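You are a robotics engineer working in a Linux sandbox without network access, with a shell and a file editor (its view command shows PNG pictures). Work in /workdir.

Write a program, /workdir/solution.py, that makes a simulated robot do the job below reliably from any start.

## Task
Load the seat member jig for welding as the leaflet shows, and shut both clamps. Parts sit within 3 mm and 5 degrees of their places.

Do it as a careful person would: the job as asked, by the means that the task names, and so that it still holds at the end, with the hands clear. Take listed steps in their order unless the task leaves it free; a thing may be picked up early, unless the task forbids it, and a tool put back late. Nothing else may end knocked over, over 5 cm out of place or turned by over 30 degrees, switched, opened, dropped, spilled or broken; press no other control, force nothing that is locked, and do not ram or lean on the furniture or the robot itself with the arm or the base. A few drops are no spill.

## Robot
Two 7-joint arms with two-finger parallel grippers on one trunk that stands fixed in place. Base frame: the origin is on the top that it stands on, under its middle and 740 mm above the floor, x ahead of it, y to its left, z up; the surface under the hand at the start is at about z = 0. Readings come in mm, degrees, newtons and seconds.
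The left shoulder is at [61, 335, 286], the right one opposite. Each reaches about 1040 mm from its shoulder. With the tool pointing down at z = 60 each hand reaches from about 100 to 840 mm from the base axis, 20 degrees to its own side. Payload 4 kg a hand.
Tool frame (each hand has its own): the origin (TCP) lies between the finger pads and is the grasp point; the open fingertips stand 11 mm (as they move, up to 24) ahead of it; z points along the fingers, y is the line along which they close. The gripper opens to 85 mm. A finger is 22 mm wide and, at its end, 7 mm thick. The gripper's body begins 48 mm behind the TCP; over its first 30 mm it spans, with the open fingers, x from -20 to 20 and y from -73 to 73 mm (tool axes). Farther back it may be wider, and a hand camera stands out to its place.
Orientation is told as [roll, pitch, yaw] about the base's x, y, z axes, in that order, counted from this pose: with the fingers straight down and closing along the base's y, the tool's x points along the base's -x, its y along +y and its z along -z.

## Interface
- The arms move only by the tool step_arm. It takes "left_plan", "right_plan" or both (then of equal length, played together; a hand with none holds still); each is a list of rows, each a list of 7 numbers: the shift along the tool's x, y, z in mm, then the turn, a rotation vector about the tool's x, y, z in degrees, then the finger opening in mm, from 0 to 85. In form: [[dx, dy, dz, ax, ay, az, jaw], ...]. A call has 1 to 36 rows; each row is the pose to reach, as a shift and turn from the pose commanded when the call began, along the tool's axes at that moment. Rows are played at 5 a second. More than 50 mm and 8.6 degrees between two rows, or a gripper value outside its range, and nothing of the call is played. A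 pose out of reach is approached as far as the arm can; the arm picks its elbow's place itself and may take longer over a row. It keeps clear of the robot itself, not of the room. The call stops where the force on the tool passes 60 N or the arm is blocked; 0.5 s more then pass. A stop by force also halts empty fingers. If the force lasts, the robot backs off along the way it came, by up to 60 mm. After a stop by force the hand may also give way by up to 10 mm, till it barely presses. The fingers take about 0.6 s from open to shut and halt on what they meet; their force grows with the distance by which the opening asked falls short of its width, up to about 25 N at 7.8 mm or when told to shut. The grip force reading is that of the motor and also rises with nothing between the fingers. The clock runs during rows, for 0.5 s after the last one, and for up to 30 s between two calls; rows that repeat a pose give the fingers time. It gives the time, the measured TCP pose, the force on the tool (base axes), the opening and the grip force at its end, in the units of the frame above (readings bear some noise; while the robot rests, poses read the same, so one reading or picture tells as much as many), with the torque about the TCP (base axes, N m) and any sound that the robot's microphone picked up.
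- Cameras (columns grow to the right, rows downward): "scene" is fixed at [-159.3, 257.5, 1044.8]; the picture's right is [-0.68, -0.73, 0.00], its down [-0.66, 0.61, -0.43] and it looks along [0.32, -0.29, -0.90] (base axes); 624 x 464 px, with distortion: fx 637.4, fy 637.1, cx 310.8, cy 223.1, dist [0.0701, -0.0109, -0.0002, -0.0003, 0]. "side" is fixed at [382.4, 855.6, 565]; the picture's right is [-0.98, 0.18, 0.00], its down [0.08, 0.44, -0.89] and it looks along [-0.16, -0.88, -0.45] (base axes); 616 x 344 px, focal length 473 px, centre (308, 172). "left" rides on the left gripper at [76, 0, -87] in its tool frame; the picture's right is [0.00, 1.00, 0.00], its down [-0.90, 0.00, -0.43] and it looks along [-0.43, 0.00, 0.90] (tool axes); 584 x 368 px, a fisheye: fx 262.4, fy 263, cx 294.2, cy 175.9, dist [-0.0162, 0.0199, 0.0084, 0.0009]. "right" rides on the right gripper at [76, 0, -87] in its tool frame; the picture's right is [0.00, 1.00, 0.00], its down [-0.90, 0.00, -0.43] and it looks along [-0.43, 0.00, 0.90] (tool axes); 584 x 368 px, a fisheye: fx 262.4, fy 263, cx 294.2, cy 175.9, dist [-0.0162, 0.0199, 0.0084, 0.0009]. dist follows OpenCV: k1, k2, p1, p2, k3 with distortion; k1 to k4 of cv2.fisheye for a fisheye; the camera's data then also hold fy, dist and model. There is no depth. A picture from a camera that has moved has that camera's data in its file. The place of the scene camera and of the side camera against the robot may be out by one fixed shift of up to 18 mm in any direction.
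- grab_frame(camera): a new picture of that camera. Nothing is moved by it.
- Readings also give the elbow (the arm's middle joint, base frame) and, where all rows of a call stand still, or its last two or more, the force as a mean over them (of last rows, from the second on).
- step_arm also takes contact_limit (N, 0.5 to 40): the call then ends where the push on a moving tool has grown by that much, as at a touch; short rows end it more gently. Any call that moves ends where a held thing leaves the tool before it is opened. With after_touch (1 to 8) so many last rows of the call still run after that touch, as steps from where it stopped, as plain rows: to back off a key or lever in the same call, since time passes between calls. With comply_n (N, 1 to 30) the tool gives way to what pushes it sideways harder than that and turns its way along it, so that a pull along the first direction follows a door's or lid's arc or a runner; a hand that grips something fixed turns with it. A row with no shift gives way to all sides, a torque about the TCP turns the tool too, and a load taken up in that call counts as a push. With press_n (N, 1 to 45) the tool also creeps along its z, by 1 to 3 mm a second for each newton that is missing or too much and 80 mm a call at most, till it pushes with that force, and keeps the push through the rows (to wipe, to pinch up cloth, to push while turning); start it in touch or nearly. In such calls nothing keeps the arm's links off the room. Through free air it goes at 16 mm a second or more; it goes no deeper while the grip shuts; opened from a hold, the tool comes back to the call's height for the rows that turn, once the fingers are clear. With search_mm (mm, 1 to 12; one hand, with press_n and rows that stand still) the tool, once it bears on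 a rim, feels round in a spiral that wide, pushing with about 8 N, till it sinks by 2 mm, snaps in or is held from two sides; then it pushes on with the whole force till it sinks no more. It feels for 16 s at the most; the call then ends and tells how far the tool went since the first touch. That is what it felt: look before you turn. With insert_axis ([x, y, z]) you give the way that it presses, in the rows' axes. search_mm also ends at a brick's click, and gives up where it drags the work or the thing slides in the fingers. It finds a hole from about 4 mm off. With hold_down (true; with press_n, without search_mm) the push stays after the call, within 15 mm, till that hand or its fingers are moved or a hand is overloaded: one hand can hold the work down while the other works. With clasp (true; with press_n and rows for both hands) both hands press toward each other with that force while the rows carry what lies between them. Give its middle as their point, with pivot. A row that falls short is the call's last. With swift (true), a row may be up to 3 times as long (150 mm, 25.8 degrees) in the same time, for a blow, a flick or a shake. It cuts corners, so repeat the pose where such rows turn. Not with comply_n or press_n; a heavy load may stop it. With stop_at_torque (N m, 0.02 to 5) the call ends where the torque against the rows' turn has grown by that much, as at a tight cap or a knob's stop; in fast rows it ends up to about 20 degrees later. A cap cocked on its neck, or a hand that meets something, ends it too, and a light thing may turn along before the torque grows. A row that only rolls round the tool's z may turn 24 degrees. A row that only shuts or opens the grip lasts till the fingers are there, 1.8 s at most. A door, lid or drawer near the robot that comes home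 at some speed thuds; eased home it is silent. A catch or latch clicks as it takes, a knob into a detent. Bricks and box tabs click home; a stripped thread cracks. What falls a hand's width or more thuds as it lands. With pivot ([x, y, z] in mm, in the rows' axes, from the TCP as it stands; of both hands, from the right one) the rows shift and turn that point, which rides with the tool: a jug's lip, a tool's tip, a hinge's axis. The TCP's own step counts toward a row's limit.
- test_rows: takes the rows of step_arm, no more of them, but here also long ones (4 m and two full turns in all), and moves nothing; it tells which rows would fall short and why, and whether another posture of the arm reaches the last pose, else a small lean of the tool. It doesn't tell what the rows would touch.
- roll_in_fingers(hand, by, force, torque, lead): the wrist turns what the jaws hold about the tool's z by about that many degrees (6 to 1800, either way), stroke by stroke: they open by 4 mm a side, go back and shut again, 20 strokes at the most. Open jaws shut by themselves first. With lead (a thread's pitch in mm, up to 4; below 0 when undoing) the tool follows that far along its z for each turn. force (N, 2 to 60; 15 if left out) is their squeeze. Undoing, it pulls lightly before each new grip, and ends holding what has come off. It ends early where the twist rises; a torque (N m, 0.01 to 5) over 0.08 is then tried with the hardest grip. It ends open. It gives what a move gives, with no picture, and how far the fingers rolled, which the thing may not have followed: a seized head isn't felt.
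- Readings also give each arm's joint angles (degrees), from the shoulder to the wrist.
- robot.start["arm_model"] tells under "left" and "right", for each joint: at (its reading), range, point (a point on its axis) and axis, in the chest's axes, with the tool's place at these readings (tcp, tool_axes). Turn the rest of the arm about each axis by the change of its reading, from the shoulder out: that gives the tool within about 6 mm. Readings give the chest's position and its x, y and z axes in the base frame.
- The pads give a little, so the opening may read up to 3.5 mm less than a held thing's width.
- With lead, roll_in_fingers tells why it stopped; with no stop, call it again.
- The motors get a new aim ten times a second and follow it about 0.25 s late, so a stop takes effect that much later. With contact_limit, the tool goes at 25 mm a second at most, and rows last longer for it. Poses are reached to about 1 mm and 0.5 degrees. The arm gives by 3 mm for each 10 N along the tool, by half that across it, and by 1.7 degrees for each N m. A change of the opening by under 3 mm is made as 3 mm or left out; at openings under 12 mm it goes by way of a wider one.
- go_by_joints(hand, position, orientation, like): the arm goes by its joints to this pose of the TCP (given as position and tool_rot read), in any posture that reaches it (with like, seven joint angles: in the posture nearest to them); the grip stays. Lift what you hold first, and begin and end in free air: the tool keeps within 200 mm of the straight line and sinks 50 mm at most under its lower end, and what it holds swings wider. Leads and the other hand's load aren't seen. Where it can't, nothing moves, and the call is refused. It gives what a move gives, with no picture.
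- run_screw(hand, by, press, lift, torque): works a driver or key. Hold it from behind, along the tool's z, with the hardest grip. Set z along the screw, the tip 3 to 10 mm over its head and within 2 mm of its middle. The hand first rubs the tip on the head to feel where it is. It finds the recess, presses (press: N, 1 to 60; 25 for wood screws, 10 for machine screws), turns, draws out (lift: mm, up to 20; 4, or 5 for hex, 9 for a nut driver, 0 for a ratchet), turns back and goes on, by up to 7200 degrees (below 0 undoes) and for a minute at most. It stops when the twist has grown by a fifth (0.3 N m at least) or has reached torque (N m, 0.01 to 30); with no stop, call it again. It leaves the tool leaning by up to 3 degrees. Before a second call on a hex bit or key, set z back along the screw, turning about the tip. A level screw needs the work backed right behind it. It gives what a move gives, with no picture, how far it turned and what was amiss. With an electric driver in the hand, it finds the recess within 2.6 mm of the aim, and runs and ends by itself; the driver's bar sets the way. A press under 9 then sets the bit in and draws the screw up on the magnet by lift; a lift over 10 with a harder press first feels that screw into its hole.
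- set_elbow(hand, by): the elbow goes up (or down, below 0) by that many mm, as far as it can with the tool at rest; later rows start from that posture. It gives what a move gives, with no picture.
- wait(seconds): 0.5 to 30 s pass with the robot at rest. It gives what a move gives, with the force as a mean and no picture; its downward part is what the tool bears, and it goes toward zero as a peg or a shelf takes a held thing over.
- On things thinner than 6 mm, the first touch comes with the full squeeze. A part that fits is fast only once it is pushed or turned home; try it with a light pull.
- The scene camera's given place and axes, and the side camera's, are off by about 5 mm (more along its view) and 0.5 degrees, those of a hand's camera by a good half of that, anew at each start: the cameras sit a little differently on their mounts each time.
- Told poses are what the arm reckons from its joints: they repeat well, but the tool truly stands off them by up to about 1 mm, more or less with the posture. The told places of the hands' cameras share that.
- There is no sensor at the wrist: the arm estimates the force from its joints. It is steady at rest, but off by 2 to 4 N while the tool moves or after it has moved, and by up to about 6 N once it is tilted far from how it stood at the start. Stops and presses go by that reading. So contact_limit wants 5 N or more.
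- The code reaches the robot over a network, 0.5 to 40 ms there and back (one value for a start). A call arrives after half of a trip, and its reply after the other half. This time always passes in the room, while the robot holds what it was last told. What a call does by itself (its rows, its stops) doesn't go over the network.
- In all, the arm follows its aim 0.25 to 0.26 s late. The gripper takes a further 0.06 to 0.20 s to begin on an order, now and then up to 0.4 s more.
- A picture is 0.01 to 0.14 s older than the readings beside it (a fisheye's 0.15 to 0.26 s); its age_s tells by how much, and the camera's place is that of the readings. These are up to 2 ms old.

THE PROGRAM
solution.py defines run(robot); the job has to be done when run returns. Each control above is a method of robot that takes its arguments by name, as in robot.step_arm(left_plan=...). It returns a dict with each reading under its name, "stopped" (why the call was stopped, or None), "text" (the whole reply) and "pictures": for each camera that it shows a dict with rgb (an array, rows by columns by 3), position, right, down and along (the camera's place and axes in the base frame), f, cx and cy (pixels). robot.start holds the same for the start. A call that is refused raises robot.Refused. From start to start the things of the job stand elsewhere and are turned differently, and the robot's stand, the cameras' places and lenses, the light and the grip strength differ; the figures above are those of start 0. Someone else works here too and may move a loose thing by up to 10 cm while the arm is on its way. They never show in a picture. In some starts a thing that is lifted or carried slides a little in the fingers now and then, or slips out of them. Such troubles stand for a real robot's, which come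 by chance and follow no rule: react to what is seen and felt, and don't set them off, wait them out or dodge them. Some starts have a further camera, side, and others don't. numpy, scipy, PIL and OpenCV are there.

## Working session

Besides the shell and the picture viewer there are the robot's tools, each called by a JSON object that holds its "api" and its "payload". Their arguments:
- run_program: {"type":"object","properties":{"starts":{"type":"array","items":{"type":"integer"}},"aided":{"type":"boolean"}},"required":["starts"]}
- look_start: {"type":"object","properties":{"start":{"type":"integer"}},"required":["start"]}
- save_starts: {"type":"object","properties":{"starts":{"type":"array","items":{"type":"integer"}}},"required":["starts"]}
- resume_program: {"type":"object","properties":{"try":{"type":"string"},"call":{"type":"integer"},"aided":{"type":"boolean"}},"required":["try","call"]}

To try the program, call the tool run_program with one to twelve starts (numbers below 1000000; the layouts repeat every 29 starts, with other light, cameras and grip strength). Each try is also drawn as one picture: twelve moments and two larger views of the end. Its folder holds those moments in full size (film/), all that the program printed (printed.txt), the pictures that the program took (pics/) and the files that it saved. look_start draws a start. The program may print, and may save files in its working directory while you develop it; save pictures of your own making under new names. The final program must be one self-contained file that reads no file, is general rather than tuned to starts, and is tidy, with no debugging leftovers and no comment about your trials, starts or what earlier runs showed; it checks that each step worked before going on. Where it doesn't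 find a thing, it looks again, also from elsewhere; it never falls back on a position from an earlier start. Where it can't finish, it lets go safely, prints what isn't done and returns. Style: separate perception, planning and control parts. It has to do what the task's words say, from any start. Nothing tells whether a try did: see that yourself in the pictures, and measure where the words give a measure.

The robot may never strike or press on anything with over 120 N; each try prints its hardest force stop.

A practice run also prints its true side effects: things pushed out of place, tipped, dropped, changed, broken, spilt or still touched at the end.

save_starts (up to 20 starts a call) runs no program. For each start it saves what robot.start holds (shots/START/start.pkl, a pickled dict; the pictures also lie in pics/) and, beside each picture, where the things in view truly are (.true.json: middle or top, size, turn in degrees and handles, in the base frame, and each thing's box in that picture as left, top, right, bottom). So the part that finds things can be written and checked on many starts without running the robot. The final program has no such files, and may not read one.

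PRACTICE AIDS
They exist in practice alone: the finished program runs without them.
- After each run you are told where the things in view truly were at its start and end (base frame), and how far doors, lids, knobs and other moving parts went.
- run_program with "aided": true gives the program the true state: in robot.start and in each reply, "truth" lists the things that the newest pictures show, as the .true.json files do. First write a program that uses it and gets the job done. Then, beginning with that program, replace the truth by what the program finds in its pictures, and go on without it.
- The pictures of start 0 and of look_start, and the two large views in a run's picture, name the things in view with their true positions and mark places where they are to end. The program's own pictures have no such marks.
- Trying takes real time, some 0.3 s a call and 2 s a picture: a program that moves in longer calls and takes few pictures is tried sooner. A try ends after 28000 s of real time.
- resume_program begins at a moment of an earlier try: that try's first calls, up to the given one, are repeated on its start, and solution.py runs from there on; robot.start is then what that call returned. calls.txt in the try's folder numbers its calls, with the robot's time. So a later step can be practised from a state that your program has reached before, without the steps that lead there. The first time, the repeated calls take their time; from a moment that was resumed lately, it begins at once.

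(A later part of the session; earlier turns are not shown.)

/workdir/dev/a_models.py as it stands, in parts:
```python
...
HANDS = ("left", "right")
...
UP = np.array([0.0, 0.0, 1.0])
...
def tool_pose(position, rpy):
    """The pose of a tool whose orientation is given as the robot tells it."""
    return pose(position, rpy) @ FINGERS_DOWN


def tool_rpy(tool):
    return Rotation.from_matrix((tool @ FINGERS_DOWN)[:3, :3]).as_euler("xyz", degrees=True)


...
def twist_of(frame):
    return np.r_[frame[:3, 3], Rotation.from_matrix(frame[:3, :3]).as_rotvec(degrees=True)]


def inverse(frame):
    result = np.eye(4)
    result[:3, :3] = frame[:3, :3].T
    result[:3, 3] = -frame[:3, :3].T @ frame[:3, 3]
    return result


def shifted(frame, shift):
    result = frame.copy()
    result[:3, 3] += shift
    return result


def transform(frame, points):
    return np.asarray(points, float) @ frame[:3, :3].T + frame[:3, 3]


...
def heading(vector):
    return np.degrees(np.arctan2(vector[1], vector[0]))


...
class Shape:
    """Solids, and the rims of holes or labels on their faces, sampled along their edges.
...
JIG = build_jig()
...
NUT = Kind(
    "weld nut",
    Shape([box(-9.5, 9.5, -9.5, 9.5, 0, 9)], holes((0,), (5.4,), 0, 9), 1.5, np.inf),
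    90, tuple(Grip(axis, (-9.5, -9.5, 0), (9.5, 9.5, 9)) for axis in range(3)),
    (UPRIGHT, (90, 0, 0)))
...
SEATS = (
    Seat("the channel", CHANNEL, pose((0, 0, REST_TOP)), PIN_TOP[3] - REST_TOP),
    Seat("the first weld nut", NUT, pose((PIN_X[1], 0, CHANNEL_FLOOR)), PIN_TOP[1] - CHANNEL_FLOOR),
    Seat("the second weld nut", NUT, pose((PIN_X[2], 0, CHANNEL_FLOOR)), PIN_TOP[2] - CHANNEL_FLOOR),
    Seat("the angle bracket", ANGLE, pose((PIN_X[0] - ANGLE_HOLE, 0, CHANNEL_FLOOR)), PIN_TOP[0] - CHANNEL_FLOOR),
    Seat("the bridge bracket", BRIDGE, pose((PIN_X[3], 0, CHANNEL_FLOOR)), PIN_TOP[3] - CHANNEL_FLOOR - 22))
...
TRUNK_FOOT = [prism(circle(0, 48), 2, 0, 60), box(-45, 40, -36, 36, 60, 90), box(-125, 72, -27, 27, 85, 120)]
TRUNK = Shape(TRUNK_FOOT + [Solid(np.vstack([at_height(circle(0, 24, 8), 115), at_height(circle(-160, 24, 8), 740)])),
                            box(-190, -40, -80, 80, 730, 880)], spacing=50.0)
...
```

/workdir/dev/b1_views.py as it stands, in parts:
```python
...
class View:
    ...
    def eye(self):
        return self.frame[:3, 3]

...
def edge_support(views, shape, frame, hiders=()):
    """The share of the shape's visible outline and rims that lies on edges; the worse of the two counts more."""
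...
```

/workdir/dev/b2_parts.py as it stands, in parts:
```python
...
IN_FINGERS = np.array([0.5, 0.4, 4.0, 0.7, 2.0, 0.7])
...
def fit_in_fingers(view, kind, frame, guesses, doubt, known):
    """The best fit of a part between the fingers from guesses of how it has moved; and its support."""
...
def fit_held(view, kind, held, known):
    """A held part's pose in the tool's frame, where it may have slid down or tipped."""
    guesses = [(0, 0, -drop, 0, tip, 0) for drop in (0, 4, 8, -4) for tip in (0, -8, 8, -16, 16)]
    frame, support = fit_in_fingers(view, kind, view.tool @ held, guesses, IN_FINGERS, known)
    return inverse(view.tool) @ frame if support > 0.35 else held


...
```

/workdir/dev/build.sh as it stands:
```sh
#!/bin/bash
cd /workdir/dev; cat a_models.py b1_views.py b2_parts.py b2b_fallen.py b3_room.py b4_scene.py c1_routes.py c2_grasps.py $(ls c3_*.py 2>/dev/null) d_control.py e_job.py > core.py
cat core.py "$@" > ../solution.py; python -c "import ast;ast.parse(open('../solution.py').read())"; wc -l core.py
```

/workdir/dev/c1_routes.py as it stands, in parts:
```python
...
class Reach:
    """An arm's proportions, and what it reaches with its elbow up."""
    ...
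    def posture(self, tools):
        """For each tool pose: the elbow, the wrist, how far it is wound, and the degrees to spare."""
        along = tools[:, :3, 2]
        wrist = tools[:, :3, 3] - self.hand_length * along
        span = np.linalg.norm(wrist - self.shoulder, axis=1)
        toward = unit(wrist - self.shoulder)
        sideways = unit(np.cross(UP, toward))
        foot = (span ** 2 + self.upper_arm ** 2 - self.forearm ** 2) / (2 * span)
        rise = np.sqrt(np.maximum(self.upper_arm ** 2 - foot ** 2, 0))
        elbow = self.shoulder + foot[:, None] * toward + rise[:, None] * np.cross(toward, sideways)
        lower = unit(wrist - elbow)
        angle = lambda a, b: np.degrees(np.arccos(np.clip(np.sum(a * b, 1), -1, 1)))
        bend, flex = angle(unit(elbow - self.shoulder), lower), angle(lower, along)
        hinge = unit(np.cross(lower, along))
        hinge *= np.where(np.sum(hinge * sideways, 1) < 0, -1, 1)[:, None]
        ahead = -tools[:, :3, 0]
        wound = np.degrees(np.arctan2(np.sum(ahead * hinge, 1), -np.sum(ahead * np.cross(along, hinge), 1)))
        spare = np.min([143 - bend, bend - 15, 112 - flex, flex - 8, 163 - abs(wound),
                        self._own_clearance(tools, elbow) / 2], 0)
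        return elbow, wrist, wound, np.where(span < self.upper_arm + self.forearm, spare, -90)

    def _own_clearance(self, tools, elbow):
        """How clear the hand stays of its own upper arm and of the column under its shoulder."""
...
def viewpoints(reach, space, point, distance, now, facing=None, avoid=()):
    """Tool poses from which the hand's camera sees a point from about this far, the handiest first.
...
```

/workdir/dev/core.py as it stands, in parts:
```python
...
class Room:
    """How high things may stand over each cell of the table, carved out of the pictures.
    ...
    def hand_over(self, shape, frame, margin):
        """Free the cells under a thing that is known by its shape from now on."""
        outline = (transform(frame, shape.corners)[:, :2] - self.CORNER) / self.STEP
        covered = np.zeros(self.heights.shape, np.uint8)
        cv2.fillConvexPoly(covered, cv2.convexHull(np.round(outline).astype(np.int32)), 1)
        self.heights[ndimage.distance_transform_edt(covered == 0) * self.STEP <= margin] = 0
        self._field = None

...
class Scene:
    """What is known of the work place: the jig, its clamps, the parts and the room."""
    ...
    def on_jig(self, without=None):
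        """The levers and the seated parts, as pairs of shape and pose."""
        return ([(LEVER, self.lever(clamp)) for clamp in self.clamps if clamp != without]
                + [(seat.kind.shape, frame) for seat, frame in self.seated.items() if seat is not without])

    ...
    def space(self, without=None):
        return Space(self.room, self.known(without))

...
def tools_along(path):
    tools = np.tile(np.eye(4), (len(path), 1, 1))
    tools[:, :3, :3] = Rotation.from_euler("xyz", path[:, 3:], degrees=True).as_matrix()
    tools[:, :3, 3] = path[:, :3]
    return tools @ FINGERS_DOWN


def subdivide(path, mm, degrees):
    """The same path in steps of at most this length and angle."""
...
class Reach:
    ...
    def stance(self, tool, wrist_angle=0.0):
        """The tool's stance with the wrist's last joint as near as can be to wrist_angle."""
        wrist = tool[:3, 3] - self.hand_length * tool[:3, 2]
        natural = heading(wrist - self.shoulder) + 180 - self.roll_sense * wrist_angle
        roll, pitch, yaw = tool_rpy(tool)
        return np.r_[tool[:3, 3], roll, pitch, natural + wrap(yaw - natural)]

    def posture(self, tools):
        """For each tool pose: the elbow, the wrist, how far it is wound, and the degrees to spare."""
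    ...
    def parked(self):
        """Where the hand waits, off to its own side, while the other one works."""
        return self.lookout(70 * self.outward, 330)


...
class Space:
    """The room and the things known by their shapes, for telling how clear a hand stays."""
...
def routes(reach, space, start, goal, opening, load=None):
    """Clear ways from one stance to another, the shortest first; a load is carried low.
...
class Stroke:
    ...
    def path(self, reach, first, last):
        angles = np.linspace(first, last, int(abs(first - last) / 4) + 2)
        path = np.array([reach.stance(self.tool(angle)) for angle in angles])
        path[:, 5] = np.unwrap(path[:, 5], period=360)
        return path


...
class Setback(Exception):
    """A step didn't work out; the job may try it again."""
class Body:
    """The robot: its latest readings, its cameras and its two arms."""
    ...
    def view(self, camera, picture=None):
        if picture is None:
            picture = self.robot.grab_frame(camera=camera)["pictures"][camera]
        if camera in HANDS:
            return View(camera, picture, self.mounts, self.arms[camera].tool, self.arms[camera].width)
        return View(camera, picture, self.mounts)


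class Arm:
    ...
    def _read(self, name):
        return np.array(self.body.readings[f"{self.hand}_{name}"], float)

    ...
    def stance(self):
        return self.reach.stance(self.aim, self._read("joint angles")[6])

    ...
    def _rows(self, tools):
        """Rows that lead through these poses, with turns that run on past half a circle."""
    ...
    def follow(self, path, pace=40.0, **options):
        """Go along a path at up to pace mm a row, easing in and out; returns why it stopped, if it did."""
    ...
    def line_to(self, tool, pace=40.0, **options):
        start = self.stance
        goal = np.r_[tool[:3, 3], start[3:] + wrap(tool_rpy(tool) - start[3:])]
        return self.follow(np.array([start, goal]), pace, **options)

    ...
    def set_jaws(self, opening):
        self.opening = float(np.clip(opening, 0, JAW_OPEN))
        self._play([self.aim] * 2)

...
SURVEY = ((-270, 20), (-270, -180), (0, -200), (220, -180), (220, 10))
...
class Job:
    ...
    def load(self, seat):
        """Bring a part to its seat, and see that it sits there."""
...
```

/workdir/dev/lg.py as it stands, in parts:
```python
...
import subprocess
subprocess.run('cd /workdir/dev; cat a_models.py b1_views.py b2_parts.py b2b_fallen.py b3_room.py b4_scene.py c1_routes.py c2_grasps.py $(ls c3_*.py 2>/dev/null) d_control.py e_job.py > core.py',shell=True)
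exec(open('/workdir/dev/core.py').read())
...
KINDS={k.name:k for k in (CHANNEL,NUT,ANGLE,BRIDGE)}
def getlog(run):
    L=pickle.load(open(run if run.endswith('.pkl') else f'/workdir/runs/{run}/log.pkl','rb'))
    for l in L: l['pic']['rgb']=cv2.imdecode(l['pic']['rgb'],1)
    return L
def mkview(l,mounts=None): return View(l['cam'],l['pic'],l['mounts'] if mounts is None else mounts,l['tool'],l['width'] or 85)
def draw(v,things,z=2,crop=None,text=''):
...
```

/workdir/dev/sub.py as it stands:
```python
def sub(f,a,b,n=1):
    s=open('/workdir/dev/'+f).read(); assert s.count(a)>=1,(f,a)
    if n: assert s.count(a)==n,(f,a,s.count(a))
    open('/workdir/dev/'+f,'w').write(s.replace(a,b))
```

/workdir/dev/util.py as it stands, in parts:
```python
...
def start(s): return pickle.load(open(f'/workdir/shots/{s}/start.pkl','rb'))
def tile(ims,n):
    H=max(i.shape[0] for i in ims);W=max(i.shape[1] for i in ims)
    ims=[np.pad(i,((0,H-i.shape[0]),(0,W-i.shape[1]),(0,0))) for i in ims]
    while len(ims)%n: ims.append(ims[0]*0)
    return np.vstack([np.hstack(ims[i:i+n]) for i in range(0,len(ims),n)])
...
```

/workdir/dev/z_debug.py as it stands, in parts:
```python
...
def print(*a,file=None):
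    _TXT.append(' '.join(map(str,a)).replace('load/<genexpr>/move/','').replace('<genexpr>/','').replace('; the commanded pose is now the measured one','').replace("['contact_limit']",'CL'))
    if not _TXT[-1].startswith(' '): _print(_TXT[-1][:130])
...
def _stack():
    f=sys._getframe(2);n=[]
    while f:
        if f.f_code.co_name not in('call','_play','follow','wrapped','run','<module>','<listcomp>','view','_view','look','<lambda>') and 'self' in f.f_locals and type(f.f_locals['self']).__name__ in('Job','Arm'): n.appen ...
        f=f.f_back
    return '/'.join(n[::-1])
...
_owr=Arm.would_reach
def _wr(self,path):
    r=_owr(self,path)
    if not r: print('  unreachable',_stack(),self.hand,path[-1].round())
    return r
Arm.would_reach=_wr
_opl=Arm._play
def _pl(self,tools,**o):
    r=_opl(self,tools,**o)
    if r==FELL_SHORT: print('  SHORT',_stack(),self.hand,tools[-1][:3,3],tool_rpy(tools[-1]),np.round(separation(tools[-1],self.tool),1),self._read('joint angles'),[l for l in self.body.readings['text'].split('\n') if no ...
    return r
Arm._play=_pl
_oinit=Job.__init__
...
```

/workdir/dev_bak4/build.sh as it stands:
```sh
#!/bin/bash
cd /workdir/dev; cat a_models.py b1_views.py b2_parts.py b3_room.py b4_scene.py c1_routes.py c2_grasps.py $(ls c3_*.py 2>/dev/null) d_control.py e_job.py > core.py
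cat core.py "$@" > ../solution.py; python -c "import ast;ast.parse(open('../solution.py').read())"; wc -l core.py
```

```bash
cd /workdir; cat > dev/z_probe.py <<'EOF'


np.set_printoptions(precision=0, suppress=True, linewidth=200)
def run(robot):
    print(sorted(robot.start))
    r=robot.wait(seconds=0.5)
    for h in HANDS: print(h,r[h+'_position'],r[h+'_tool_rot'],r[h+'_joint angles'],r[h+'_elbow'])
    robot.start.update({k:v for k,v in r.items() if k not in robot.start})
    b=Body(robot);a=b.arms['left']
    print('model elbow',a.reach.posture(a.aim[None]))
    g=a.reach.stance(a.reach.parked());print(a.stance,g)
    room=Room();room.heights[:]=0
    for route in itertools.islice(routes(a.reach,Space(room,[(TRUNK,np.eye(4))]),a.stance,g,85),3):
        print(route)
        p=subdivide(route,40,12)[1:]
        print(robot.test_rows(**a._rows(tools_along(p)))['text'])
EOF
dev/build.sh z_probe.py; sed -n '184,260p' runs/017_start0/calls.txt | awk '{printf "%s:%s ",$1,$4}'; python - <<'EOF'
import sys;sys.path.insert(0,'/workdir/dev')
from lg import *
L=pickle.load(open('/workdir/runs/017_start0/log.pkl','rb'))
for n,l in enumerate(L):
    if l['tool'] is not None and (n<15 or 38<n<48): print(n,l['cam'],round(l['t']),l['tool'][:3,3].round(),tool_rpy(l['tool']).round())
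EOF
```

```text
2179 core.py
184:test_rows 185:step_arm 186:step_arm 187:test_rows 188:step_arm 189:wait 190:grab_frame 191:test_rows 192:step_arm 193:wait 194:grab_frame 195:test_rows 196:test_rows 197:test_rows 198:test_rows 199:step_arm 200:wait 201:grab_frame 202:test_rows 203:step_arm 204:wait 205:grab_frame 206:test_rows 207:step_arm 208:wait 209:grab_frame 210:test_rows 211:test_rows 212:test_rows 213:test_rows 214:step_arm 215:wait 216:grab_frame 217:test_rows 218:test_rows 219:test_rows 220:test_rows 221:test_rows 222:test_rows 223:test_rows 224:test_rows 225:test_rows 226:test_rows 227:test_rows 228:test_rows 229:test_rows 230:test_rows 231:test_rows 232:test_rows 233:test_rows 234:test_rows 235:test_rows 236:test_rows 237:test_rows 238:test_rows 239:step_arm 240:step_arm 241:set_elbow 242:wait 243:grab_frame 244:test_rows 245:test_rows 246:test_rows 247:test_rows 248:step_arm 249:step_arm 250:set_elbow 251:wait 252:grab_frame 253:test_rows 254:test_rows 255:test_rows 256:test_rows 257:step_arm 258:step_arm 259:wait 260:grab_frame 1 left 0 [462. 403. 318.] [ 0.  0. -0.]
2 right 0 [376. -32. 380.] [ 0. -0.  0.]
3 right 10 [268. -50. 323.] [ 0. -0.  0.]
4 left 24 [325. 220. 323.] [  0.  -0. 180.]
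5 left 28 [125. 221. 323.] [  0.   0. 180.]
6 left 35 [275. -65. 200.] [  -0.    0. -129.]
7 left 41 [277. -33. 200.] [ -0.   0. 121.]
8 left 46 [306. -46. 200.] [-0.  0. 11.]
9 right 62 [103. -49. 323.] [  0.   0. 180.]
10 right 66 [ 124. -269.  323.] [   0.    0. -180.]
11 right 70 [ 314. -270.  322.] [   0.    0. -180.]
12 right 75 [275. -33. 200.] [ -0.   0. 122.]
13 right 80 [273. -65. 200.] [  -0.    0. -129.]
14 right 86 [304. -56. 200.] [ -0.  -0. -19.]
39 right 318 [161. 108. 100.] [  0. -30.  -0.]
40 left 343 [322. 220. 324.] [  0.   0. 180.]
41 left 346 [122. 220. 323.] [  0.   0. 180.]
42 right 352 [102. -50. 322.] [  0.   0. 180.]
43 right 355 [ 123. -270.  322.] [  0.  -0. 180.]
44 right 358 [ 313. -270.  322.] [  0.  -0. 180.]
45 right 365 [179. 107. 104.] [ -0.   0. 180.]
46 right 375 [212. 102. 104.] [ -0.  -0. -15.]
47 right 384 [179.  77. 100.] [  0. -30.  60.]
```

{"api": "resume_program", "payload": {"try": "017_start0", "call": 193}}

```text
start 0: the program ran to its end; ended at 347 s after 4 calls; force stops 0; side effects: none; picture: runs/018_start0/film.png
truly, at the start (base frame, mm): pressed channel middle [169.0, 20.0, 8.0], turned -89.0 degrees; dark angle bracket middle [269.0, 265.0, 21.0], turned -87.0 degrees; gold bridge bracket middle [76.0, -158.0, 13.0], turned -73.0 degrees; large weld nut middle [293.0, 199.0, 5.0], turned 75.0 degrees; large weld nut middle [133.0, 249.0, 5.0], turned 32.0 degrees; leaflet middle [464.0, 590.0, 133.0], turned -90.0 degrees; leaflet middle [495.0, 5.0, 133.0], turned -91.0 degrees; red hold-down clamp middle [285.0, 160.0, 74.0], turned to 95.0 degrees (shut 0.0, open 95.0); yellow hold-down clamp middle [285.0, -259.0, 75.0], turned to 95.0 degrees (shut 0.0, open 95.0); red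 scrap tray middle [205.0, 440.0, 14.0], turned -90.0 degrees
truly, at the end (base frame, mm): 
truly, parts that move: red hold-down clamp turns from 0 (shut) to 95 (open) degrees: 95 at the start, 95 to 95 on the way, 95 at the end; yellow hold-down clamp turns from 0 (shut) to 95 (open) degrees: 95 at the start, 95 to 95 on the way, 95 at the end
['arm_model', 'chest axes', 'chest position', 'left_elbow', 'left_ft_force', 'left_grasp_force', 'left_gripper_width', 'left_joint angles', 'left_mean force', 'left_position', 'left_tool_rot', 'left_wrist_torque', 'pictures', 'right_elbow', 'right_ft_force', 'right_grasp_force', 'right_gripper_width', 'right_joint angles', 'right_mean force', 'right_position', 'right_tool_rot', 'right_wrist_torque', 'stopped', 't', 'text']
left [121.7, 220.2, 323.1] [0.2, 0.0, -180.0] [-100.3, 27.0, -165.8, 121.7, 6.3, 84.4, -67.6] [8.0, 512.8, 660.9]
right [172.6, -639.9, 379.8] [0.0, -0.1, 109.9] [35.9, -22.7, 79.2, 92.4, 22.2, 92.0, -27.0] [-61.1, -430.9, 676.0]
model elbow (array([[-33., 494., 662.]]), array([[122., 221., 633.]]), array([-60.]), array([18.]))
[122. 220. 323.   0.   0. 180.] [173. 640. 380.   0.   0. 250.]
[[122. 220. 323.   0.   0. 180.]
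 [173. 640. 380.   0.   0. 250.]]
left hand would fall short: row 2, 3, 4, 5, 6, 7, 8, 9, 10, 11 (row 2: the arm would meet the robot's body; short by 29.0 mm and 5.0 degrees; another posture of the arm reaches the last pose)
[[122. 220. 323.   0.   0. 180.]
 [143. 639. 330.   0.   0. 180.]
 [173. 640. 380.   0.   0. 250.]]
left hand would fall short: row 2, 3, 4, 5, 6, 7, 8, 9, 10, 11, 12, 13, 14, 15, 16, 17 (row 2: the arm would meet the robot's body; short by 29.0 mm and 0.0 degrees; another posture of the arm reaches the last pose)
[[122. 220. 323.   0.   0. 180.]
 [143. 639. 330.   0.   0. 250.]
 [173. 640. 380.   0.   0. 250.]]
left hand would fall short: row 1, 2, 3, 4, 5, 6, 7, 8, 9, 10, 11, 12, 13 (row 1: the arm would meet the robot's body; short by 10.0 mm and 2.0 degrees; another posture of the arm reaches the last pose)
```

```bash
cd /workdir; python - <<'EOF'
import sys;sys.path.insert(0,'/workdir/dev')
from sub import sub
sub('c1_routes.py','''        spare = np.min([143 - bend, bend - 15, 112 - flex, flex - 8, 163 - abs(wound),
                        self._own_clearance(tools, elbow) / 2], 0)''','''        off_axis = np.linalg.norm((wrist - self.shoulder)[:, :2], axis=1)
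        spare = np.min([143 - bend, bend - 15, 112 - flex, flex - 8, 163 - abs(wound), (off_axis - 180) / 4,
                        self._own_clearance(tools, elbow) / 2], 0)''')
sub('z_debug.py','''def _wr(self,path):
    r=_owr(self,path)
    if not r: print('  unreachable',_stack(),self.hand,path[-1].round())
''','''def _wr(self,path):
    rb=self.body.robot
    class Spy:
        Refused=rb.Refused
        def test_rows(s,**a):
            try: r=rb.test_rows(**a)
            except rb.Refused as e: _J['why']=str(e);raise
            _J['why']=r['text'];_J['rows']=len(next(iter(a.values())));return r
    self.body.robot=Spy();r=_owr(self,path);self.body.robot=rb
    if not r: print('  unreachable',_stack()[-24:],self.hand,path[-1].round(),_J.get('rows'),_J['why'].split('(')[-1][:100],self._read('joint angles').round())
''')
EOF
cat dev/t28.py; cat > dev/t41.py <<'EOF'
import sys;sys.path.insert(0,'dev')
from lg import *
seen=set()
for r in sorted(glob.glob('runs/01[3457]_*')):
    s=int(r.split('start')[1]);L=pickle.load(open(r+'/log.pkl','rb'));jig=L[-1]['jig']
    key=tuple((jig[:2,3]/10).round())
    if key in seen: continue
    seen.add(key);st=start(s%29);R={h:Reach(st,h) for h in HANDS};sc=Scene();sc.jig=jig
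    for shape, frame in [(JIG, sc.jig), (Shape(TRUNK_FOOT), np.eye(4))] + sc.on_jig(): sc.room.hand_over(shape, frame, 15)
    print(s,key,[ (h,R[h].spare(tool_pose(st[h+'_position'],st[h+'_tool_rot'])).round()) for h in HANDS],[R[h].spare(R[h].parked()).round() for h in HANDS])
    for pl in SURVEY:
        p=transform(jig,(*pl,0));h=min(HANDS,key=lambda h:np.linalg.norm((R[h].shoulder-p)[:2]));o=[]
        for h in (h,*set(HANDS)-{h}):
            t=next(viewpoints(R[h],sc.space(),p,410,np.zeros(6)+180,heading(jig[:3,1])),None)
            o.append((h,None if t is None else (t[:3,3].round().tolist(),tool_rpy(t).round().tolist(),round(R[h].spare(t)))))
        print('   ',pl,o)
EOF
python dev/t41.py
```

```text
import sys;sys.path.insert(0,'dev')
from lg import *
for r in sorted(glob.glob('runs/01[345]_*')):
    L=getlog(r[5:]);J=L[-1]['jig'];true=[t for l in L for t in l['truth'] or [] if 'clamp' in t['name'] and t.get('now',95)>90]
    c=np.mean([[t for t in true if k in t['name']][0]['centre'] for k in ('red','yellow')],0)
    S=[n for n,l in enumerate(L[:16]) if 'survey' in l['tag'] and 'look_at' in l['tag']]
    n=min(S,key=lambda n:np.linalg.norm(mkview(L[n]).project(c)-(294,176)))
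    m={};sc=Scene();v=mkview(L[n],m);ok=sc.find_jig(v)
    r0=spot_jig([mkview(l,{}) for l in L[:3]])
    s=f"{r[5:]} rough {(r0[:2,3]-c[:2]).round()} {ok} "+(f"{(sc.jig[:2,3]-c[:2]).round(1)} {edge_support([v],JIG,sc.jig,sc.on_jig()):.2f}" if ok else '')
    if ok and len(sys.argv)>1:
        V=[mkview(l,m) for l in L[1:3]]
        for h in HANDS:
            A=[mkview(l,m) for l in L[:16] if l['cam']==h and 'survey' in l['tag'] and 'search' not in l['tag'] and 'look_at' in l['tag']];B=[mkview(l,m) for l in L[:16] if l['cam']==h and 'calibrate' in l['tag']]
            if A: sc.refine_jig(A,(8,6,4,3,2,2))
            if B: sc.refine_jig(B,(8,5,4,3,2,2))
            V+=A+B
        sc.find_lacking(V,transform(sc.jig,(-40,-80,0)),500)
        s+=f" {(sc.jig[:2,3]-c[:2]).round(1)} {[round(float(p.score),2) for p in sc.loose]}"
    print(s,flush=True)
1 (np.float64(44.0), np.float64(41.0)) [('left', np.float64(1.0)), ('right', np.float64(29.0))] [np.float64(25.0), np.float64(25.0)]
    (-270, 20) [('left', ([242.0, 225.0, 323.0], [0.0, 0.0, 135.0], 8)), ('right', ([242.0, 225.0, 323.0], [0.0, 0.0, 135.0], 18))]
    (-270, -180) [('left', ([384.0, 83.0, 323.0], [0.0, 0.0, 135.0], 33)), ('right', ([384.0, 83.0, 323.0], [0.0, 0.0, 135.0], 25))]
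    (0, -200) [('left', ([589.0, 260.0, 323.0], [0.0, 0.0, 135.0], 24)), ('right', ([551.0, 176.0, 308.0], [0.0, -15.0, 75.0], 14))]
    (220, -180) [('left', ([670.0, 490.0, 316.0], [0.0, 15.0, 135.0], 25)), ('right', None)]
    (220, 10) [('left', ([595.0, 564.0, 323.0], [0.0, 0.0, 135.0], 18)), ('right', None)]
10 (np.float64(29.0), np.float64(-0.0)) [('left', np.float64(-0.0)), ('right', np.float64(29.0))] [np.float64(25.0), np.float64(25.0)]
    (-270, 20) [('left', ([322.0, 270.0, 323.0], [0.0, 0.0, 180.0], 22)), ('right', ([238.0, 270.0, 316.0], [0.0, 15.0, 180.0], 19))]
    (-270, -180) [('left', ([205.0, 270.0, 308.0], [0.0, -15.0, 180.0], 13)), ('right', ([122.0, 270.0, 323.0], [0.0, 0.0, 180.0], 14))]
    (0, -200) [('right', ([102.0, -0.0, 323.0], [0.0, 0.0, 180.0], 35)), ('left', ([102.0, -0.0, 323.0], [0.0, 0.0, 180.0], 35))]
    (220, -180) [('right', ([205.0, -220.0, 308.0], [0.0, -15.0, 180.0], 18)), ('left', ([122.0, -220.0, 323.0], [0.0, 0.0, 180.0], 22))]
    (220, 10) [('right', ([312.0, -220.0, 323.0], [0.0, 0.0, 180.0], 24)), ('left', ([312.0, -220.0, 323.0], [0.0, 0.0, 180.0], 14))]
11 (np.float64(43.0), np.float64(41.0)) [('left', np.float64(5.0)), ('right', np.float64(25.0))] [np.float64(25.0), np.float64(25.0)]
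    (-270, 20) [('left', ([241.0, 226.0, 323.0], [0.0, 0.0, 135.0], 7)), ('right', ([241.0, 226.0, 323.0], [0.0, 0.0, 135.0], 17))]
    (-270, -180) [('left', ([383.0, 84.0, 323.0], [0.0, 0.0, 135.0], 33)), ('right', ([383.0, 84.0, 323.0], [0.0, 0.0, 135.0], 25))]
    (0, -200) [('left', ([588.0, 261.0, 323.0], [0.0, 0.0, 135.0], 24)), ('right', ([550.0, 177.0, 308.0], [0.0, -15.0, 75.0], 13))]
    (220, -180) [('left', ([669.0, 491.0, 316.0], [0.0, 15.0, 135.0], 25)), ('right', None)]
    (220, 10) [('left', ([594.0, 566.0, 323.0], [0.0, 0.0, 135.0], 18)), ('right', None)]
12 (np.float64(28.0), np.float64(0.0)) [('left', np.float64(11.0)), ('right', np.float64(30.0))] [np.float64(25.0), np.float64(25.0)]
    (-270, 20) [('left', ([321.0, 271.0, 323.0], [0.0, 0.0, 180.0], 22)), ('right', ([237.0, 271.0, 316.0], [0.0, 15.0, 180.0], 19))]
    (-270, -180) [('left', ([204.0, 270.0, 308.0], [0.0, -15.0, 180.0], 13)), ('right', ([121.0, 270.0, 323.0], [0.0, 0.0, 180.0], 14))]
    (0, -200) [('left', ([101.0, 0.0, 323.0], [0.0, 0.0, 180.0], 35)), ('right', ([101.0, 0.0, 323.0], [0.0, 0.0, 180.0], 35))]
    (220, -180) [('right', ([204.0, -220.0, 308.0], [0.0, -15.0, 180.0], 18)), ('left', ([121.0, -220.0, 323.0], [0.0, 0.0, 180.0], 22))]
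    (220, 10) [('right', ([311.0, -219.0, 323.0], [0.0, 0.0, 180.0], 24)), ('left', ([311.0, -219.0, 323.0], [0.0, 0.0, 180.0], 14))]
14 (np.float64(29.0), np.float64(-10.0)) [('left', np.float64(12.0)), ('right', np.float64(-3.0))] [np.float64(25.0), np.float64(25.0)]
    (-270, 20) [('left', ([322.0, 171.0, 323.0], [0.0, 0.0, 180.0], 32)), ('right', ([322.0, 171.0, 323.0], [0.0, 0.0, 180.0], 20))]
    (-270, -180) [('left', ([205.0, 171.0, 308.0], [0.0, -15.0, 180.0], 24)), ('right', ([122.0, 171.0, 323.0], [0.0, 0.0, 180.0], 27))]
    (0, -200) [('right', ([102.0, -99.0, 323.0], [0.0, 0.0, 180.0], 14)), ('left', ([102.0, -99.0, 323.0], [0.0, 0.0, 180.0], 32))]
    (220, -180) [('right', ([205.0, -319.0, 308.0], [0.0, -15.0, 180.0], 11)), ('left', ([202.0, -294.0, 308.0], [0.0, -15.0, -165.0], 9))]
    (220, 10) [('right', ([312.0, -319.0, 323.0], [0.0, 0.0, 180.0], 18)), ('left', ([230.0, -302.0, 316.0], [0.0, 15.0, 165.0], 21))]
4 (np.float64(28.0), np.float64(-10.0)) [('left', np.float64(13.0)), ('right', np.float64(-12.0))] [np.float64(25.0), np.float64(25.0)]
    (-270, 20) [('left', ([321.0, 171.0, 323.0], [0.0, 0.0, 180.0], 31)), ('right', ([321.0, 171.0, 323.0], [0.0, 0.0, 180.0], 21))]
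    (-270, -180) [('left', ([204.0, 170.0, 308.0], [0.0, -15.0, 180.0], 24)), ('right', ([121.0, 170.0, 323.0], [0.0, 0.0, 180.0], 27))]
    (0, -200) [('right', ([101.0, -100.0, 323.0], [0.0, 0.0, 180.0], 13)), ('left', ([101.0, -100.0, 323.0], [0.0, 0.0, 180.0], 32))]
    (220, -180) [('right', ([204.0, -320.0, 308.0], [0.0, -15.0, 180.0], 11)), ('left', ([201.0, -294.0, 308.0], [0.0, -15.0, -165.0], 9))]
    (220, 10) [('right', ([311.0, -320.0, 323.0], [0.0, 0.0, 180.0], 18)), ('left', ([229.0, -302.0, 316.0], [0.0, 15.0, 165.0], 21))]
0 (np.float64(29.0), np.float64(-5.0)) [('left', np.float64(-7.0)), ('right', np.float64(22.0))] [np.float64(25.0), np.float64(25.0)]
    (-270, 20) [('left', ([322.0, 220.0, 323.0], [0.0, 0.0, 180.0], 26)), ('right', ([322.0, 220.0, 323.0], [0.0, 0.0, 180.0], 13))]
    (-270, -180) [('left', ([205.0, 220.0, 308.0], [0.0, -15.0, 180.0], 18)), ('right', ([122.0, 220.0, 323.0], [0.0, 0.0, 180.0], 22))]
    (0, -200) [('right', ([102.0, -50.0, 323.0], [0.0, 0.0, 180.0], 26)), ('left', ([102.0, -50.0, 323.0], [0.0, 0.0, 180.0], 34))]
    (220, -180) [('right', ([205.0, -270.0, 308.0], [0.0, -15.0, 180.0], 13)), ('left', ([122.0, -270.0, 323.0], [0.0, 0.0, 180.0], 14))]
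    (220, 10) [('right', ([312.0, -270.0, 323.0], [0.0, 0.0, 180.0], 20)), ('left', ([228.0, -270.0, 316.0], [0.0, 15.0, 180.0], 19))]
33 (np.float64(24.0), np.float64(-10.0)) [('left', np.float64(13.0)), ('right', np.float64(-12.0))] [np.float64(25.0), np.float64(25.0)]
    (-270, 20) [('left', ([275.0, 171.0, 323.0], [0.0, 0.0, 180.0], 22)), ('right', ([275.0, 171.0, 323.0], [0.0, 0.0, 180.0], 23))]
    (-270, -180) [('left', ([158.0, 170.0, 308.0], [0.0, -15.0, 180.0], 15)), ('right', ([75.0, 170.0, 323.0], [0.0, 0.0, 180.0], 28))]
    (0, -200) [('right', ([57.0, -100.0, 323.0], [0.0, 0.0, 180.0], 12)), ('left', ([57.0, -100.0, 323.0], [0.0, 0.0, 180.0], 32))]
    (220, -180) [('right', ([203.0, -320.0, 403.0], [0.0, -15.0, 180.0], 6)), ('left', ([158.0, -294.0, 308.0], [0.0, -15.0, -165.0], 14))]
    (220, 10) [('right', ([269.0, -319.0, 323.0], [0.0, 0.0, 180.0], 7)), ('left', ([153.0, -319.0, 308.0], [0.0, -15.0, 0.0], 5))]
```

```bash
cd /workdir; cat > dev/z_inject.py <<'EOF'


# ---- practice only: let go of a part near the jig, to exercise the recovery
_odl=Job.deliver;_INJ={}
def _dl(self,goal,entry):
    arm=self.arm;kind=arm.load.kind
    if 'rng' not in _INJ:
        st=self.body.robot.start;_INJ['rng']=rng=np.random.default_rng(int(abs(st['left_position'][0]*1000+st['right_position'][1]*77)))
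        _INJ['which']=set(rng.choice(5,2,replace=False,p=[.1,.25,.15,.25,.25]).tolist())
    rng=_INJ['rng'];k=len(self.scene.seated)
    if entry and k in _INJ['which']:
        _INJ['which'].discard(k)
        above=shifted(goal,(entry+arm.load.margin+2)*UP)@inverse(arm.load.held)
        route=next(routes(arm.reach,self.scene.space(),arm.stance,arm.reach.stance(above),arm.load.width,arm.load),None)
        if route is not None:
            fine=subdivide(route,4,2);d=np.linalg.norm(fine[:,:2]-fine[-1,:2],axis=1);want=rng.uniform(8,85)
            n=max(1,int(np.argmax(d<want)))
            if not arm.follow(fine[:n+1:4] if n>8 else fine[:n+1],25):
                arm.set_jaws(arm.load.width+22);arm.line_to(shifted(arm.aim,30*UP),20);arm.set_jaws(0)
                raise Setback(f'INJECTED drop of {kind.name} at {transform(inverse(self.scene.jig),arm.aim[:3,3]).round()}')
    return _odl(self,goal,entry)
Job.deliver=_dl
EOF
dev/build.sh z_debug.py
```

```text
2180 core.py
```

{"api": "run_program", "payload": {"starts": [0], "aided": true}}

```text
start 0: the program ran to its end; ended at 276 s after 155 calls; force stops 0; side effects: none; picture: runs/019_start0/film.png
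truly, at the start (base frame, mm): pressed channel middle [169.0, 20.0, 8.0], turned -89.0 degrees; dark angle bracket middle [269.0, 265.0, 21.0], turned -87.0 degrees; gold bridge bracket middle [76.0, -158.0, 13.0], turned -73.0 degrees; large weld nut middle [293.0, 199.0, 5.0], turned 75.0 degrees; large weld nut middle [133.0, 249.0, 5.0], turned 32.0 degrees; leaflet middle [464.0, 590.0, 133.0], turned -90.0 degrees; leaflet middle [495.0, 5.0, 133.0], turned -91.0 degrees; red hold-down clamp middle [285.0, 160.0, 74.0], turned to 95.0 degrees (shut 0.0, open 95.0); yellow hold-down clamp middle [285.0, -259.0, 75.0], turned to 95.0 degrees (shut 0.0, open 95.0); red scrap tray middle [205.0, 440.0, 14.0], turned -90.0 degrees
truly, at the end (base frame, mm): pressed channel middle [285.0, -50.0, 44.0], turned -90.0 degrees; dark angle bracket middle [190.0, 234.0, 21.0], turned -53.0 degrees; gold bridge bracket middle [76.0, -158.0, 13.0], turned -73.0 degrees; large weld nut middle [191.0, 218.0, 8.0], turned -173.0 degrees; large weld nut middle [285.0, -14.0, 43.0], turned -91.0 degrees; red hold-down clamp middle [285.0, 160.0, 74.0], turned to 95.0 degrees (shut 0.0, open 95.0); red scrap tray middle [205.0, 440.0, 14.0], turned -90.0 degrees; copper crown middle [85.0, 490.0, 11.0], turned -90.0 degrees; burnt pin middle [91.0, 618.0, 35.0], turned -90.0 degrees; white pin middle [91.0, 666.0, 35.0], turned -90.0 degrees; blue pin middle [91.0, 714.0, 35.0], turned -90.0 degrees; leaflet middle [495.0, 5.0, 133.0], turned -91.0 degrees; thin green pin middle [91.0, 762.0, 35.0], turned -90.0 degrees; leaflet middle [464.0, 590.0, 133.0], turned -90.0 degrees
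truly, parts that move: red hold-down clamp turns from 0 (shut) to 95 (open) degrees: 95 at the start, 95 to 95 on the way, 95 at the end; yellow hold-down clamp turns from 0 (shut) to 95 (open) degrees: 95 at the start, 95 to 95 on the way, 95 at the end
the weld nut has shifted too far in the fingers
there is no room to put the weld nut down
there is no room to put the weld nut down
there is no room to put the weld nut down
there is no room to put the weld nut down
there is no room to put the weld nut down
there is no room to put the weld nut down
the second weld nut couldn't be loaded
there is no room to put the weld nut down
Not done: loading the second weld nut, loading the angle bracket, loading the bridge bracket, shutting the red clamp, shutting the
cpu 68
```

```bash
cd /workdir; cat runs/019_start0/debug.txt | cut -c1-220 | grep -v " CL " | tail -32; python dev/lg.py 019_start0 1.5 27 28 29
```

```text
  #20 confirm weld nut [-0.4  0.1  0.   0.  -0.   5.5] 0.67
  #21 gripped weld nut [-0.   0.9  0.1 -0.   0.   0. ] true-est [-1.  -0.3  0.4] tilt 0 support 0.73
  #22 held weld nut change [ 0.2  0.1 -0.6 -0.  -0.9  0. ] support 0.76 true-est [-0.9 -0.1 -0.4] tilt 0
  #23 held weld nut change [ 0.2  0.1  0.3 -0.  -0.5  0. ] support 0.75 true-est [-1.1 -0.2 -0.3] tilt 0
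  #24 seated weld nut 0.84 [-0.2  0.2  0.1  0.  -0.  -0.7] true-est [-0.6 -0.1 -0.2] tilt 0
  approach weld nut entry 19 goal tilt 0 NONE 1s
  approach weld nut entry 0 goal tilt 0 NONE 8s
  approach weld nut entry 0 goal tilt 0 NONE 8s
  approach weld nut entry 0 goal tilt 0 NONE 8s
  approach angle bracket entry 0 goal tilt 0 right axis 0 skew -9 gap 25.089131575215497 [  0. -18.  -6.] [  0. -18.  30.] 12s
  #25 confirm angle bracket [-0.7  0.8  0.   0.  -0.  -0.3] 0.77
  #26 gripped angle bracket [-0.2  3.7  0.2  0.   0.  -0.6] true-est [-0.8 -1.5 -0. ] tilt 0 support 0.8
  #27 held angle bracket change [-0.1  0.2  0.1 -0.3 -0.1 -0.1] support 0.86 true-est [ 0.2 -1.3 -0. ] tilt 0
  approach weld nut entry 19 goal tilt 0 NONE 1s
  unreachable nexpr>/move/_ap/approach right [174. 223.  28.   0.  36. 210.] 33 row 15: the arm would meet the other arm; short by 12.0 mm and 10.0 degrees; another posture of the  [ 61.  49. -41.  93.  60.  54.  81.]
  unreachable nexpr>/move/_ap/approach right [179. 218.  28.   0.  36. 240.] 32 row 15: the arm would meet the other arm; short by 12.0 mm and 10.0 degrees; another posture of the  [ 61.  49. -41.  93.  60.  54.  81.]
  unreachable nexpr>/move/_ap/approach right [186. 217.  28.   0.  36. 270.] 32 row 15: the arm would meet the other arm; short by 12.0 mm and 10.0 degrees; another posture of the  [ 61.  49. -41.  93.  60.  54.  81.]
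  approach weld nut entry 0 goal tilt 0 right axis 0 skew 18 gap 35.94139670273192 [  -0.   54. -178.] [  0.  54. -90.] 12s
  #28 confirm weld nut [ 0.7 -1.4 -0.  -0.  -0.   3. ] 0.79
  #29 gripped weld nut [0. 0. 0. 0. 0. 0.] true-est [0.8 0.8 0.5] tilt 0 support 0.86
  #30 held weld nut change [ 3.7 -0.  -2.4  0.   0.4 -0. ] support 0.46 true-est [-0.7  0.8 -2.9] tilt 21
the weld nut has shifted too far in the fingers
there is no room to put the weld nut down
there is no room to put the weld nut down
there is no room to put the weld nut down
there is no room to put the weld nut down
there is no room to put the weld nut down
there is no room to put the weld nut down
the second weld nut couldn't be loaded
there is no room to put the weld nut down
Not done: loading the second weld nut, loading the angle bracket, loading the bridge bracket, shutting the red clamp, shutting the yellow clamp
cpu 68
```

```bash
cd /workdir; python dev/lg.py 019_start0 1.5 28 29 30; python - <<'EOF'
import sys;sys.path.insert(0,'/workdir/dev')
from lg import *
L=getlog('019_start0');ims=[]
for n in (28,29,30):
    l=L[n];v=mkview(l);f=l['tool']@l['held1'] if 'held1' in l else l['seen']
    ims.append(draw(v,[],1,None,f'#{n}'));
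for n in (28,29,30):
    l=L[n];v=mkview(l);f=l['tool']@l['held1'] if 'held1' in l else l['seen']
    ims.append(draw(v,[(NUT.shape,f)],5,(f[:3,3],292,184),f'#{n}'));print(l['width'],inverse(l['tool'])@f)
cv2.imwrite('/workdir/pics/a.png',tile(ims,3))
EOF
```

```text
36.0 [[  0.15  -0.57   0.81 -12.78]
 [ -0.97  -0.26   0.    -0.8 ]
 [  0.21  -0.78  -0.59  79.55]
 [  0.     0.     0.     1.  ]]
19.2 [[  0.    -0.59   0.81 -14.49]
 [ -1.    -0.     0.     0.37]
 [  0.    -0.81  -0.59  23.37]
 [  0.     0.     0.     1.  ]]
18.9 [[  0.    -0.59   0.8  -10.65]
 [ -1.    -0.     0.     0.36]
 [  0.    -0.8   -0.59  21.06]
 [  0.     0.     0.     1.  ]]
```

View /workdir/pics/a.png

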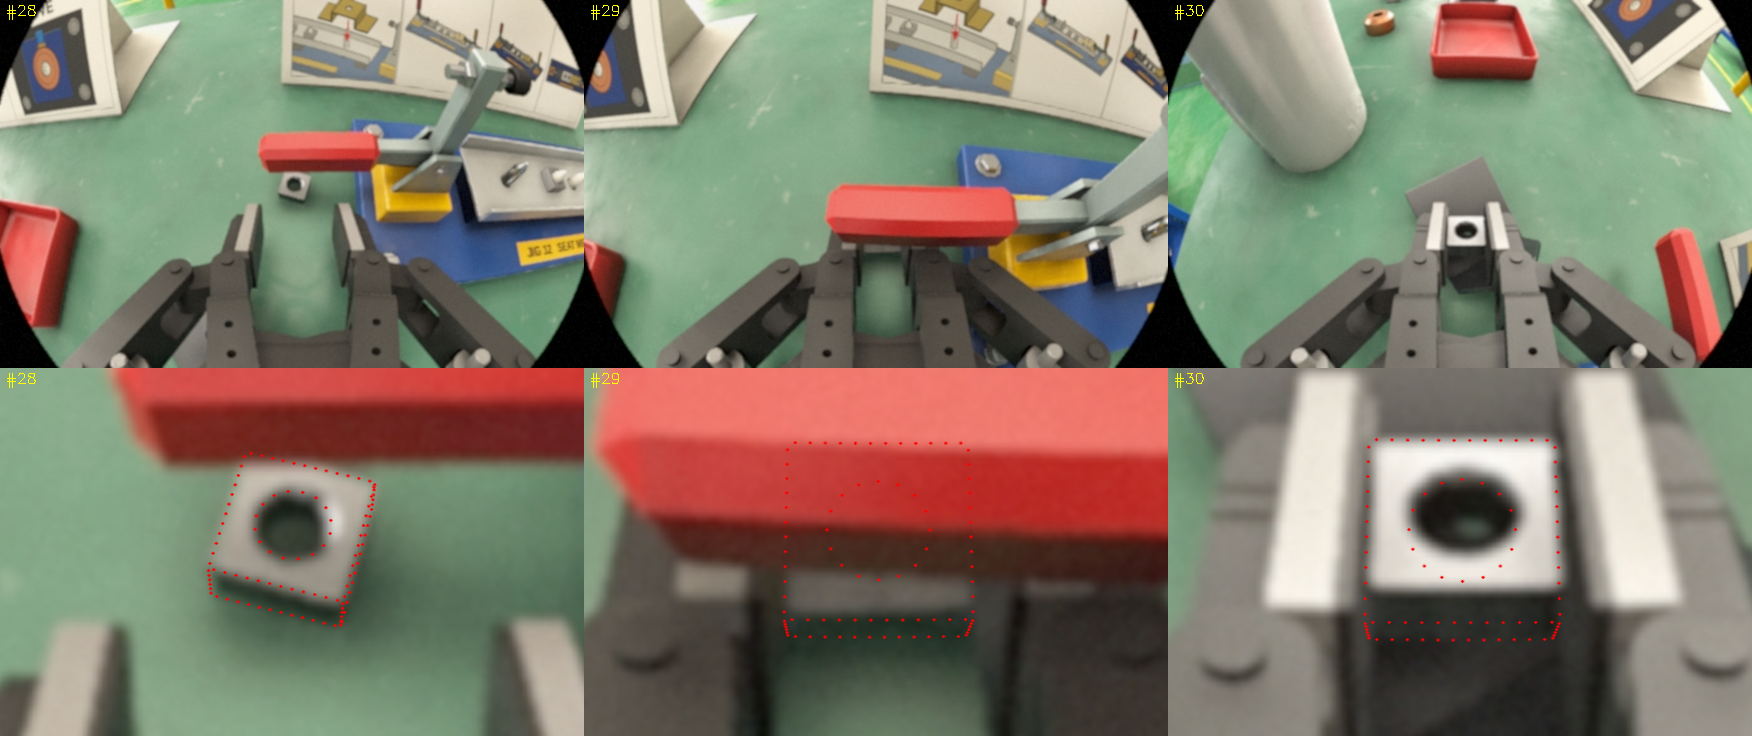

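```bash
cd /workdir; python - <<'EOF'
import sys;sys.path.insert(0,'/workdir/dev')
from sub import sub
sub('b2_parts.py','''    guesses = [(0, 0, -drop, 0, tip, 0) for drop in (0, 4, 8, -4) for tip in (0, -8, 8, -16, 16)]
    frame, support = fit_in_fingers(view, kind, view.tool @ held, guesses, IN_FINGERS, known)
    return inverse(view.tool) @ frame if support > 0.35 else held
''','''    likely = itertools.product((0,), (0, 4, 8, -4), range(-16, 17, 8))
    unlikely = itertools.product((0, -3, 3, -6, 6), (0, 4, 8, -4), range(-42, 43, 7))
    for moves, needed in ((likely, 0.62), (unlikely, 0.38)):
        guesses = [(push, 0, -drop, 0, tip, 0) for push, drop, tip in moves]
        frame, support = fit_in_fingers(view, kind, view.tool @ held, guesses, IN_FINGERS, known)
        if support > needed:
            return inverse(view.tool) @ frame
    return held
''')
EOF
cat > dev/t42.py <<'EOF'
import sys;sys.path.insert(0,'dev')
from lg import *
import lg
ims=[]
o=lg.fit_in_fingers;S=[]
def f(*a):
    r=o(*a);S.append(round(r[1],2));return r
lg.fit_in_fingers=f
for r in sorted(glob.glob(sys.argv[1])):
    L=pickle.load(open(r+'/log.pkl','rb'))
    for n,l in enumerate(L):
        if 'held1' not in l or l['width']<1: continue
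        l['pic']['rgb']=cv2.imdecode(l['pic']['rgb'],1);v=mkview(l);kind=KINDS[l['kind']]
        k=[(JIG,l['jig'])]+[(st.kind.shape,l['seated'][st.name]) for st in SEATS if st.name in l['seated']]
        if edge_support([v],kind.shape,l['tool']@l['held1'],k)>.69: continue
        S.clear();h=fit_held(v,kind,l['held0'],k);F=l['tool']@h
        T=[t for t in l['truth'] or [] if kind.name in t['name']];m=transform(F,kind.shape.middle);t=min(T,key=lambda t:np.linalg.norm(m-t['centre']),default=None)
        print(r[5:],n,kind.name,S,twist_of(h@inverse(l['held0'])).round(1),t and ((t['centre']-m).round(1),t['tilt'],round(np.degrees(np.arccos(min(1,F[2,2]))))),flush=True)
        if len(S)>1: ims.append(draw(v,[(kind.shape,F)],2,(m,200,130),f'{r[5:]} #{n}'))
cv2.imwrite('pics/a.png',tile(ims[:20],4))
EOF
python dev/t42.py 'runs/01[3479]_*'
```

```text
013_start12 24 weld nut [np.float64(0.68)] [ 0.3  0.   0.7 -0.  -0.7 -0. ] (array([-0.9, -1.4,  1.2]), 0, 1)
013_start16 29 angle bracket [np.float64(0.25), np.float64(0.25)] [ 0. -0.  0.  0.  0.  0.] (array([28. ,  2.4, -2.6]), 5, 0)
013_start4 33 bridge bracket [np.float64(0.79)] [ 0.6  0.2 -0.4  0.3 -0.3 -0. ] (array([0.8, 3.3, 1.1]), 0, 1)
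017_start28 34 weld nut [np.float64(0.67)] [-0.  -0.2  0.1  0.1  0.2 -0.2] (array([-1.1,  1.7,  1.4]), 2, 0)
017_start28 67 bridge bracket [np.float64(0.39), np.float64(0.39)] [ 0.2 -0.2  0.1 -0.  -0.3  0. ] (array([ -0.2,  -1.2, -25.8]), 0, 0)
017_start33 17 channel [np.float64(0.68)] [ 0.5  1.  -0.3 -0.3 -0.9 -0.2] (array([ 0.8,  0.1, -0.9]), 0, 1)
017_start33 22 weld nut [np.float64(0.68)] [ 0.2 -0.   0.2 -0.  -0.7  0. ] (array([-0.5, -0.9,  0.9]), 0, 1)
019_start0 17 channel [np.float64(0.69)] [-0.1  0.3 -0.5  0.1  0.1 -0.1] (array([-0.9, -0.9, -0.7]), 0, 0)
019_start0 30 weld nut [np.float64(0.46), np.float64(0.68)] [ 12.8   0.    0.7  -0.  -21.5   0. ] (array([-0.7,  1.5, -6. ]), 21, 21)
```

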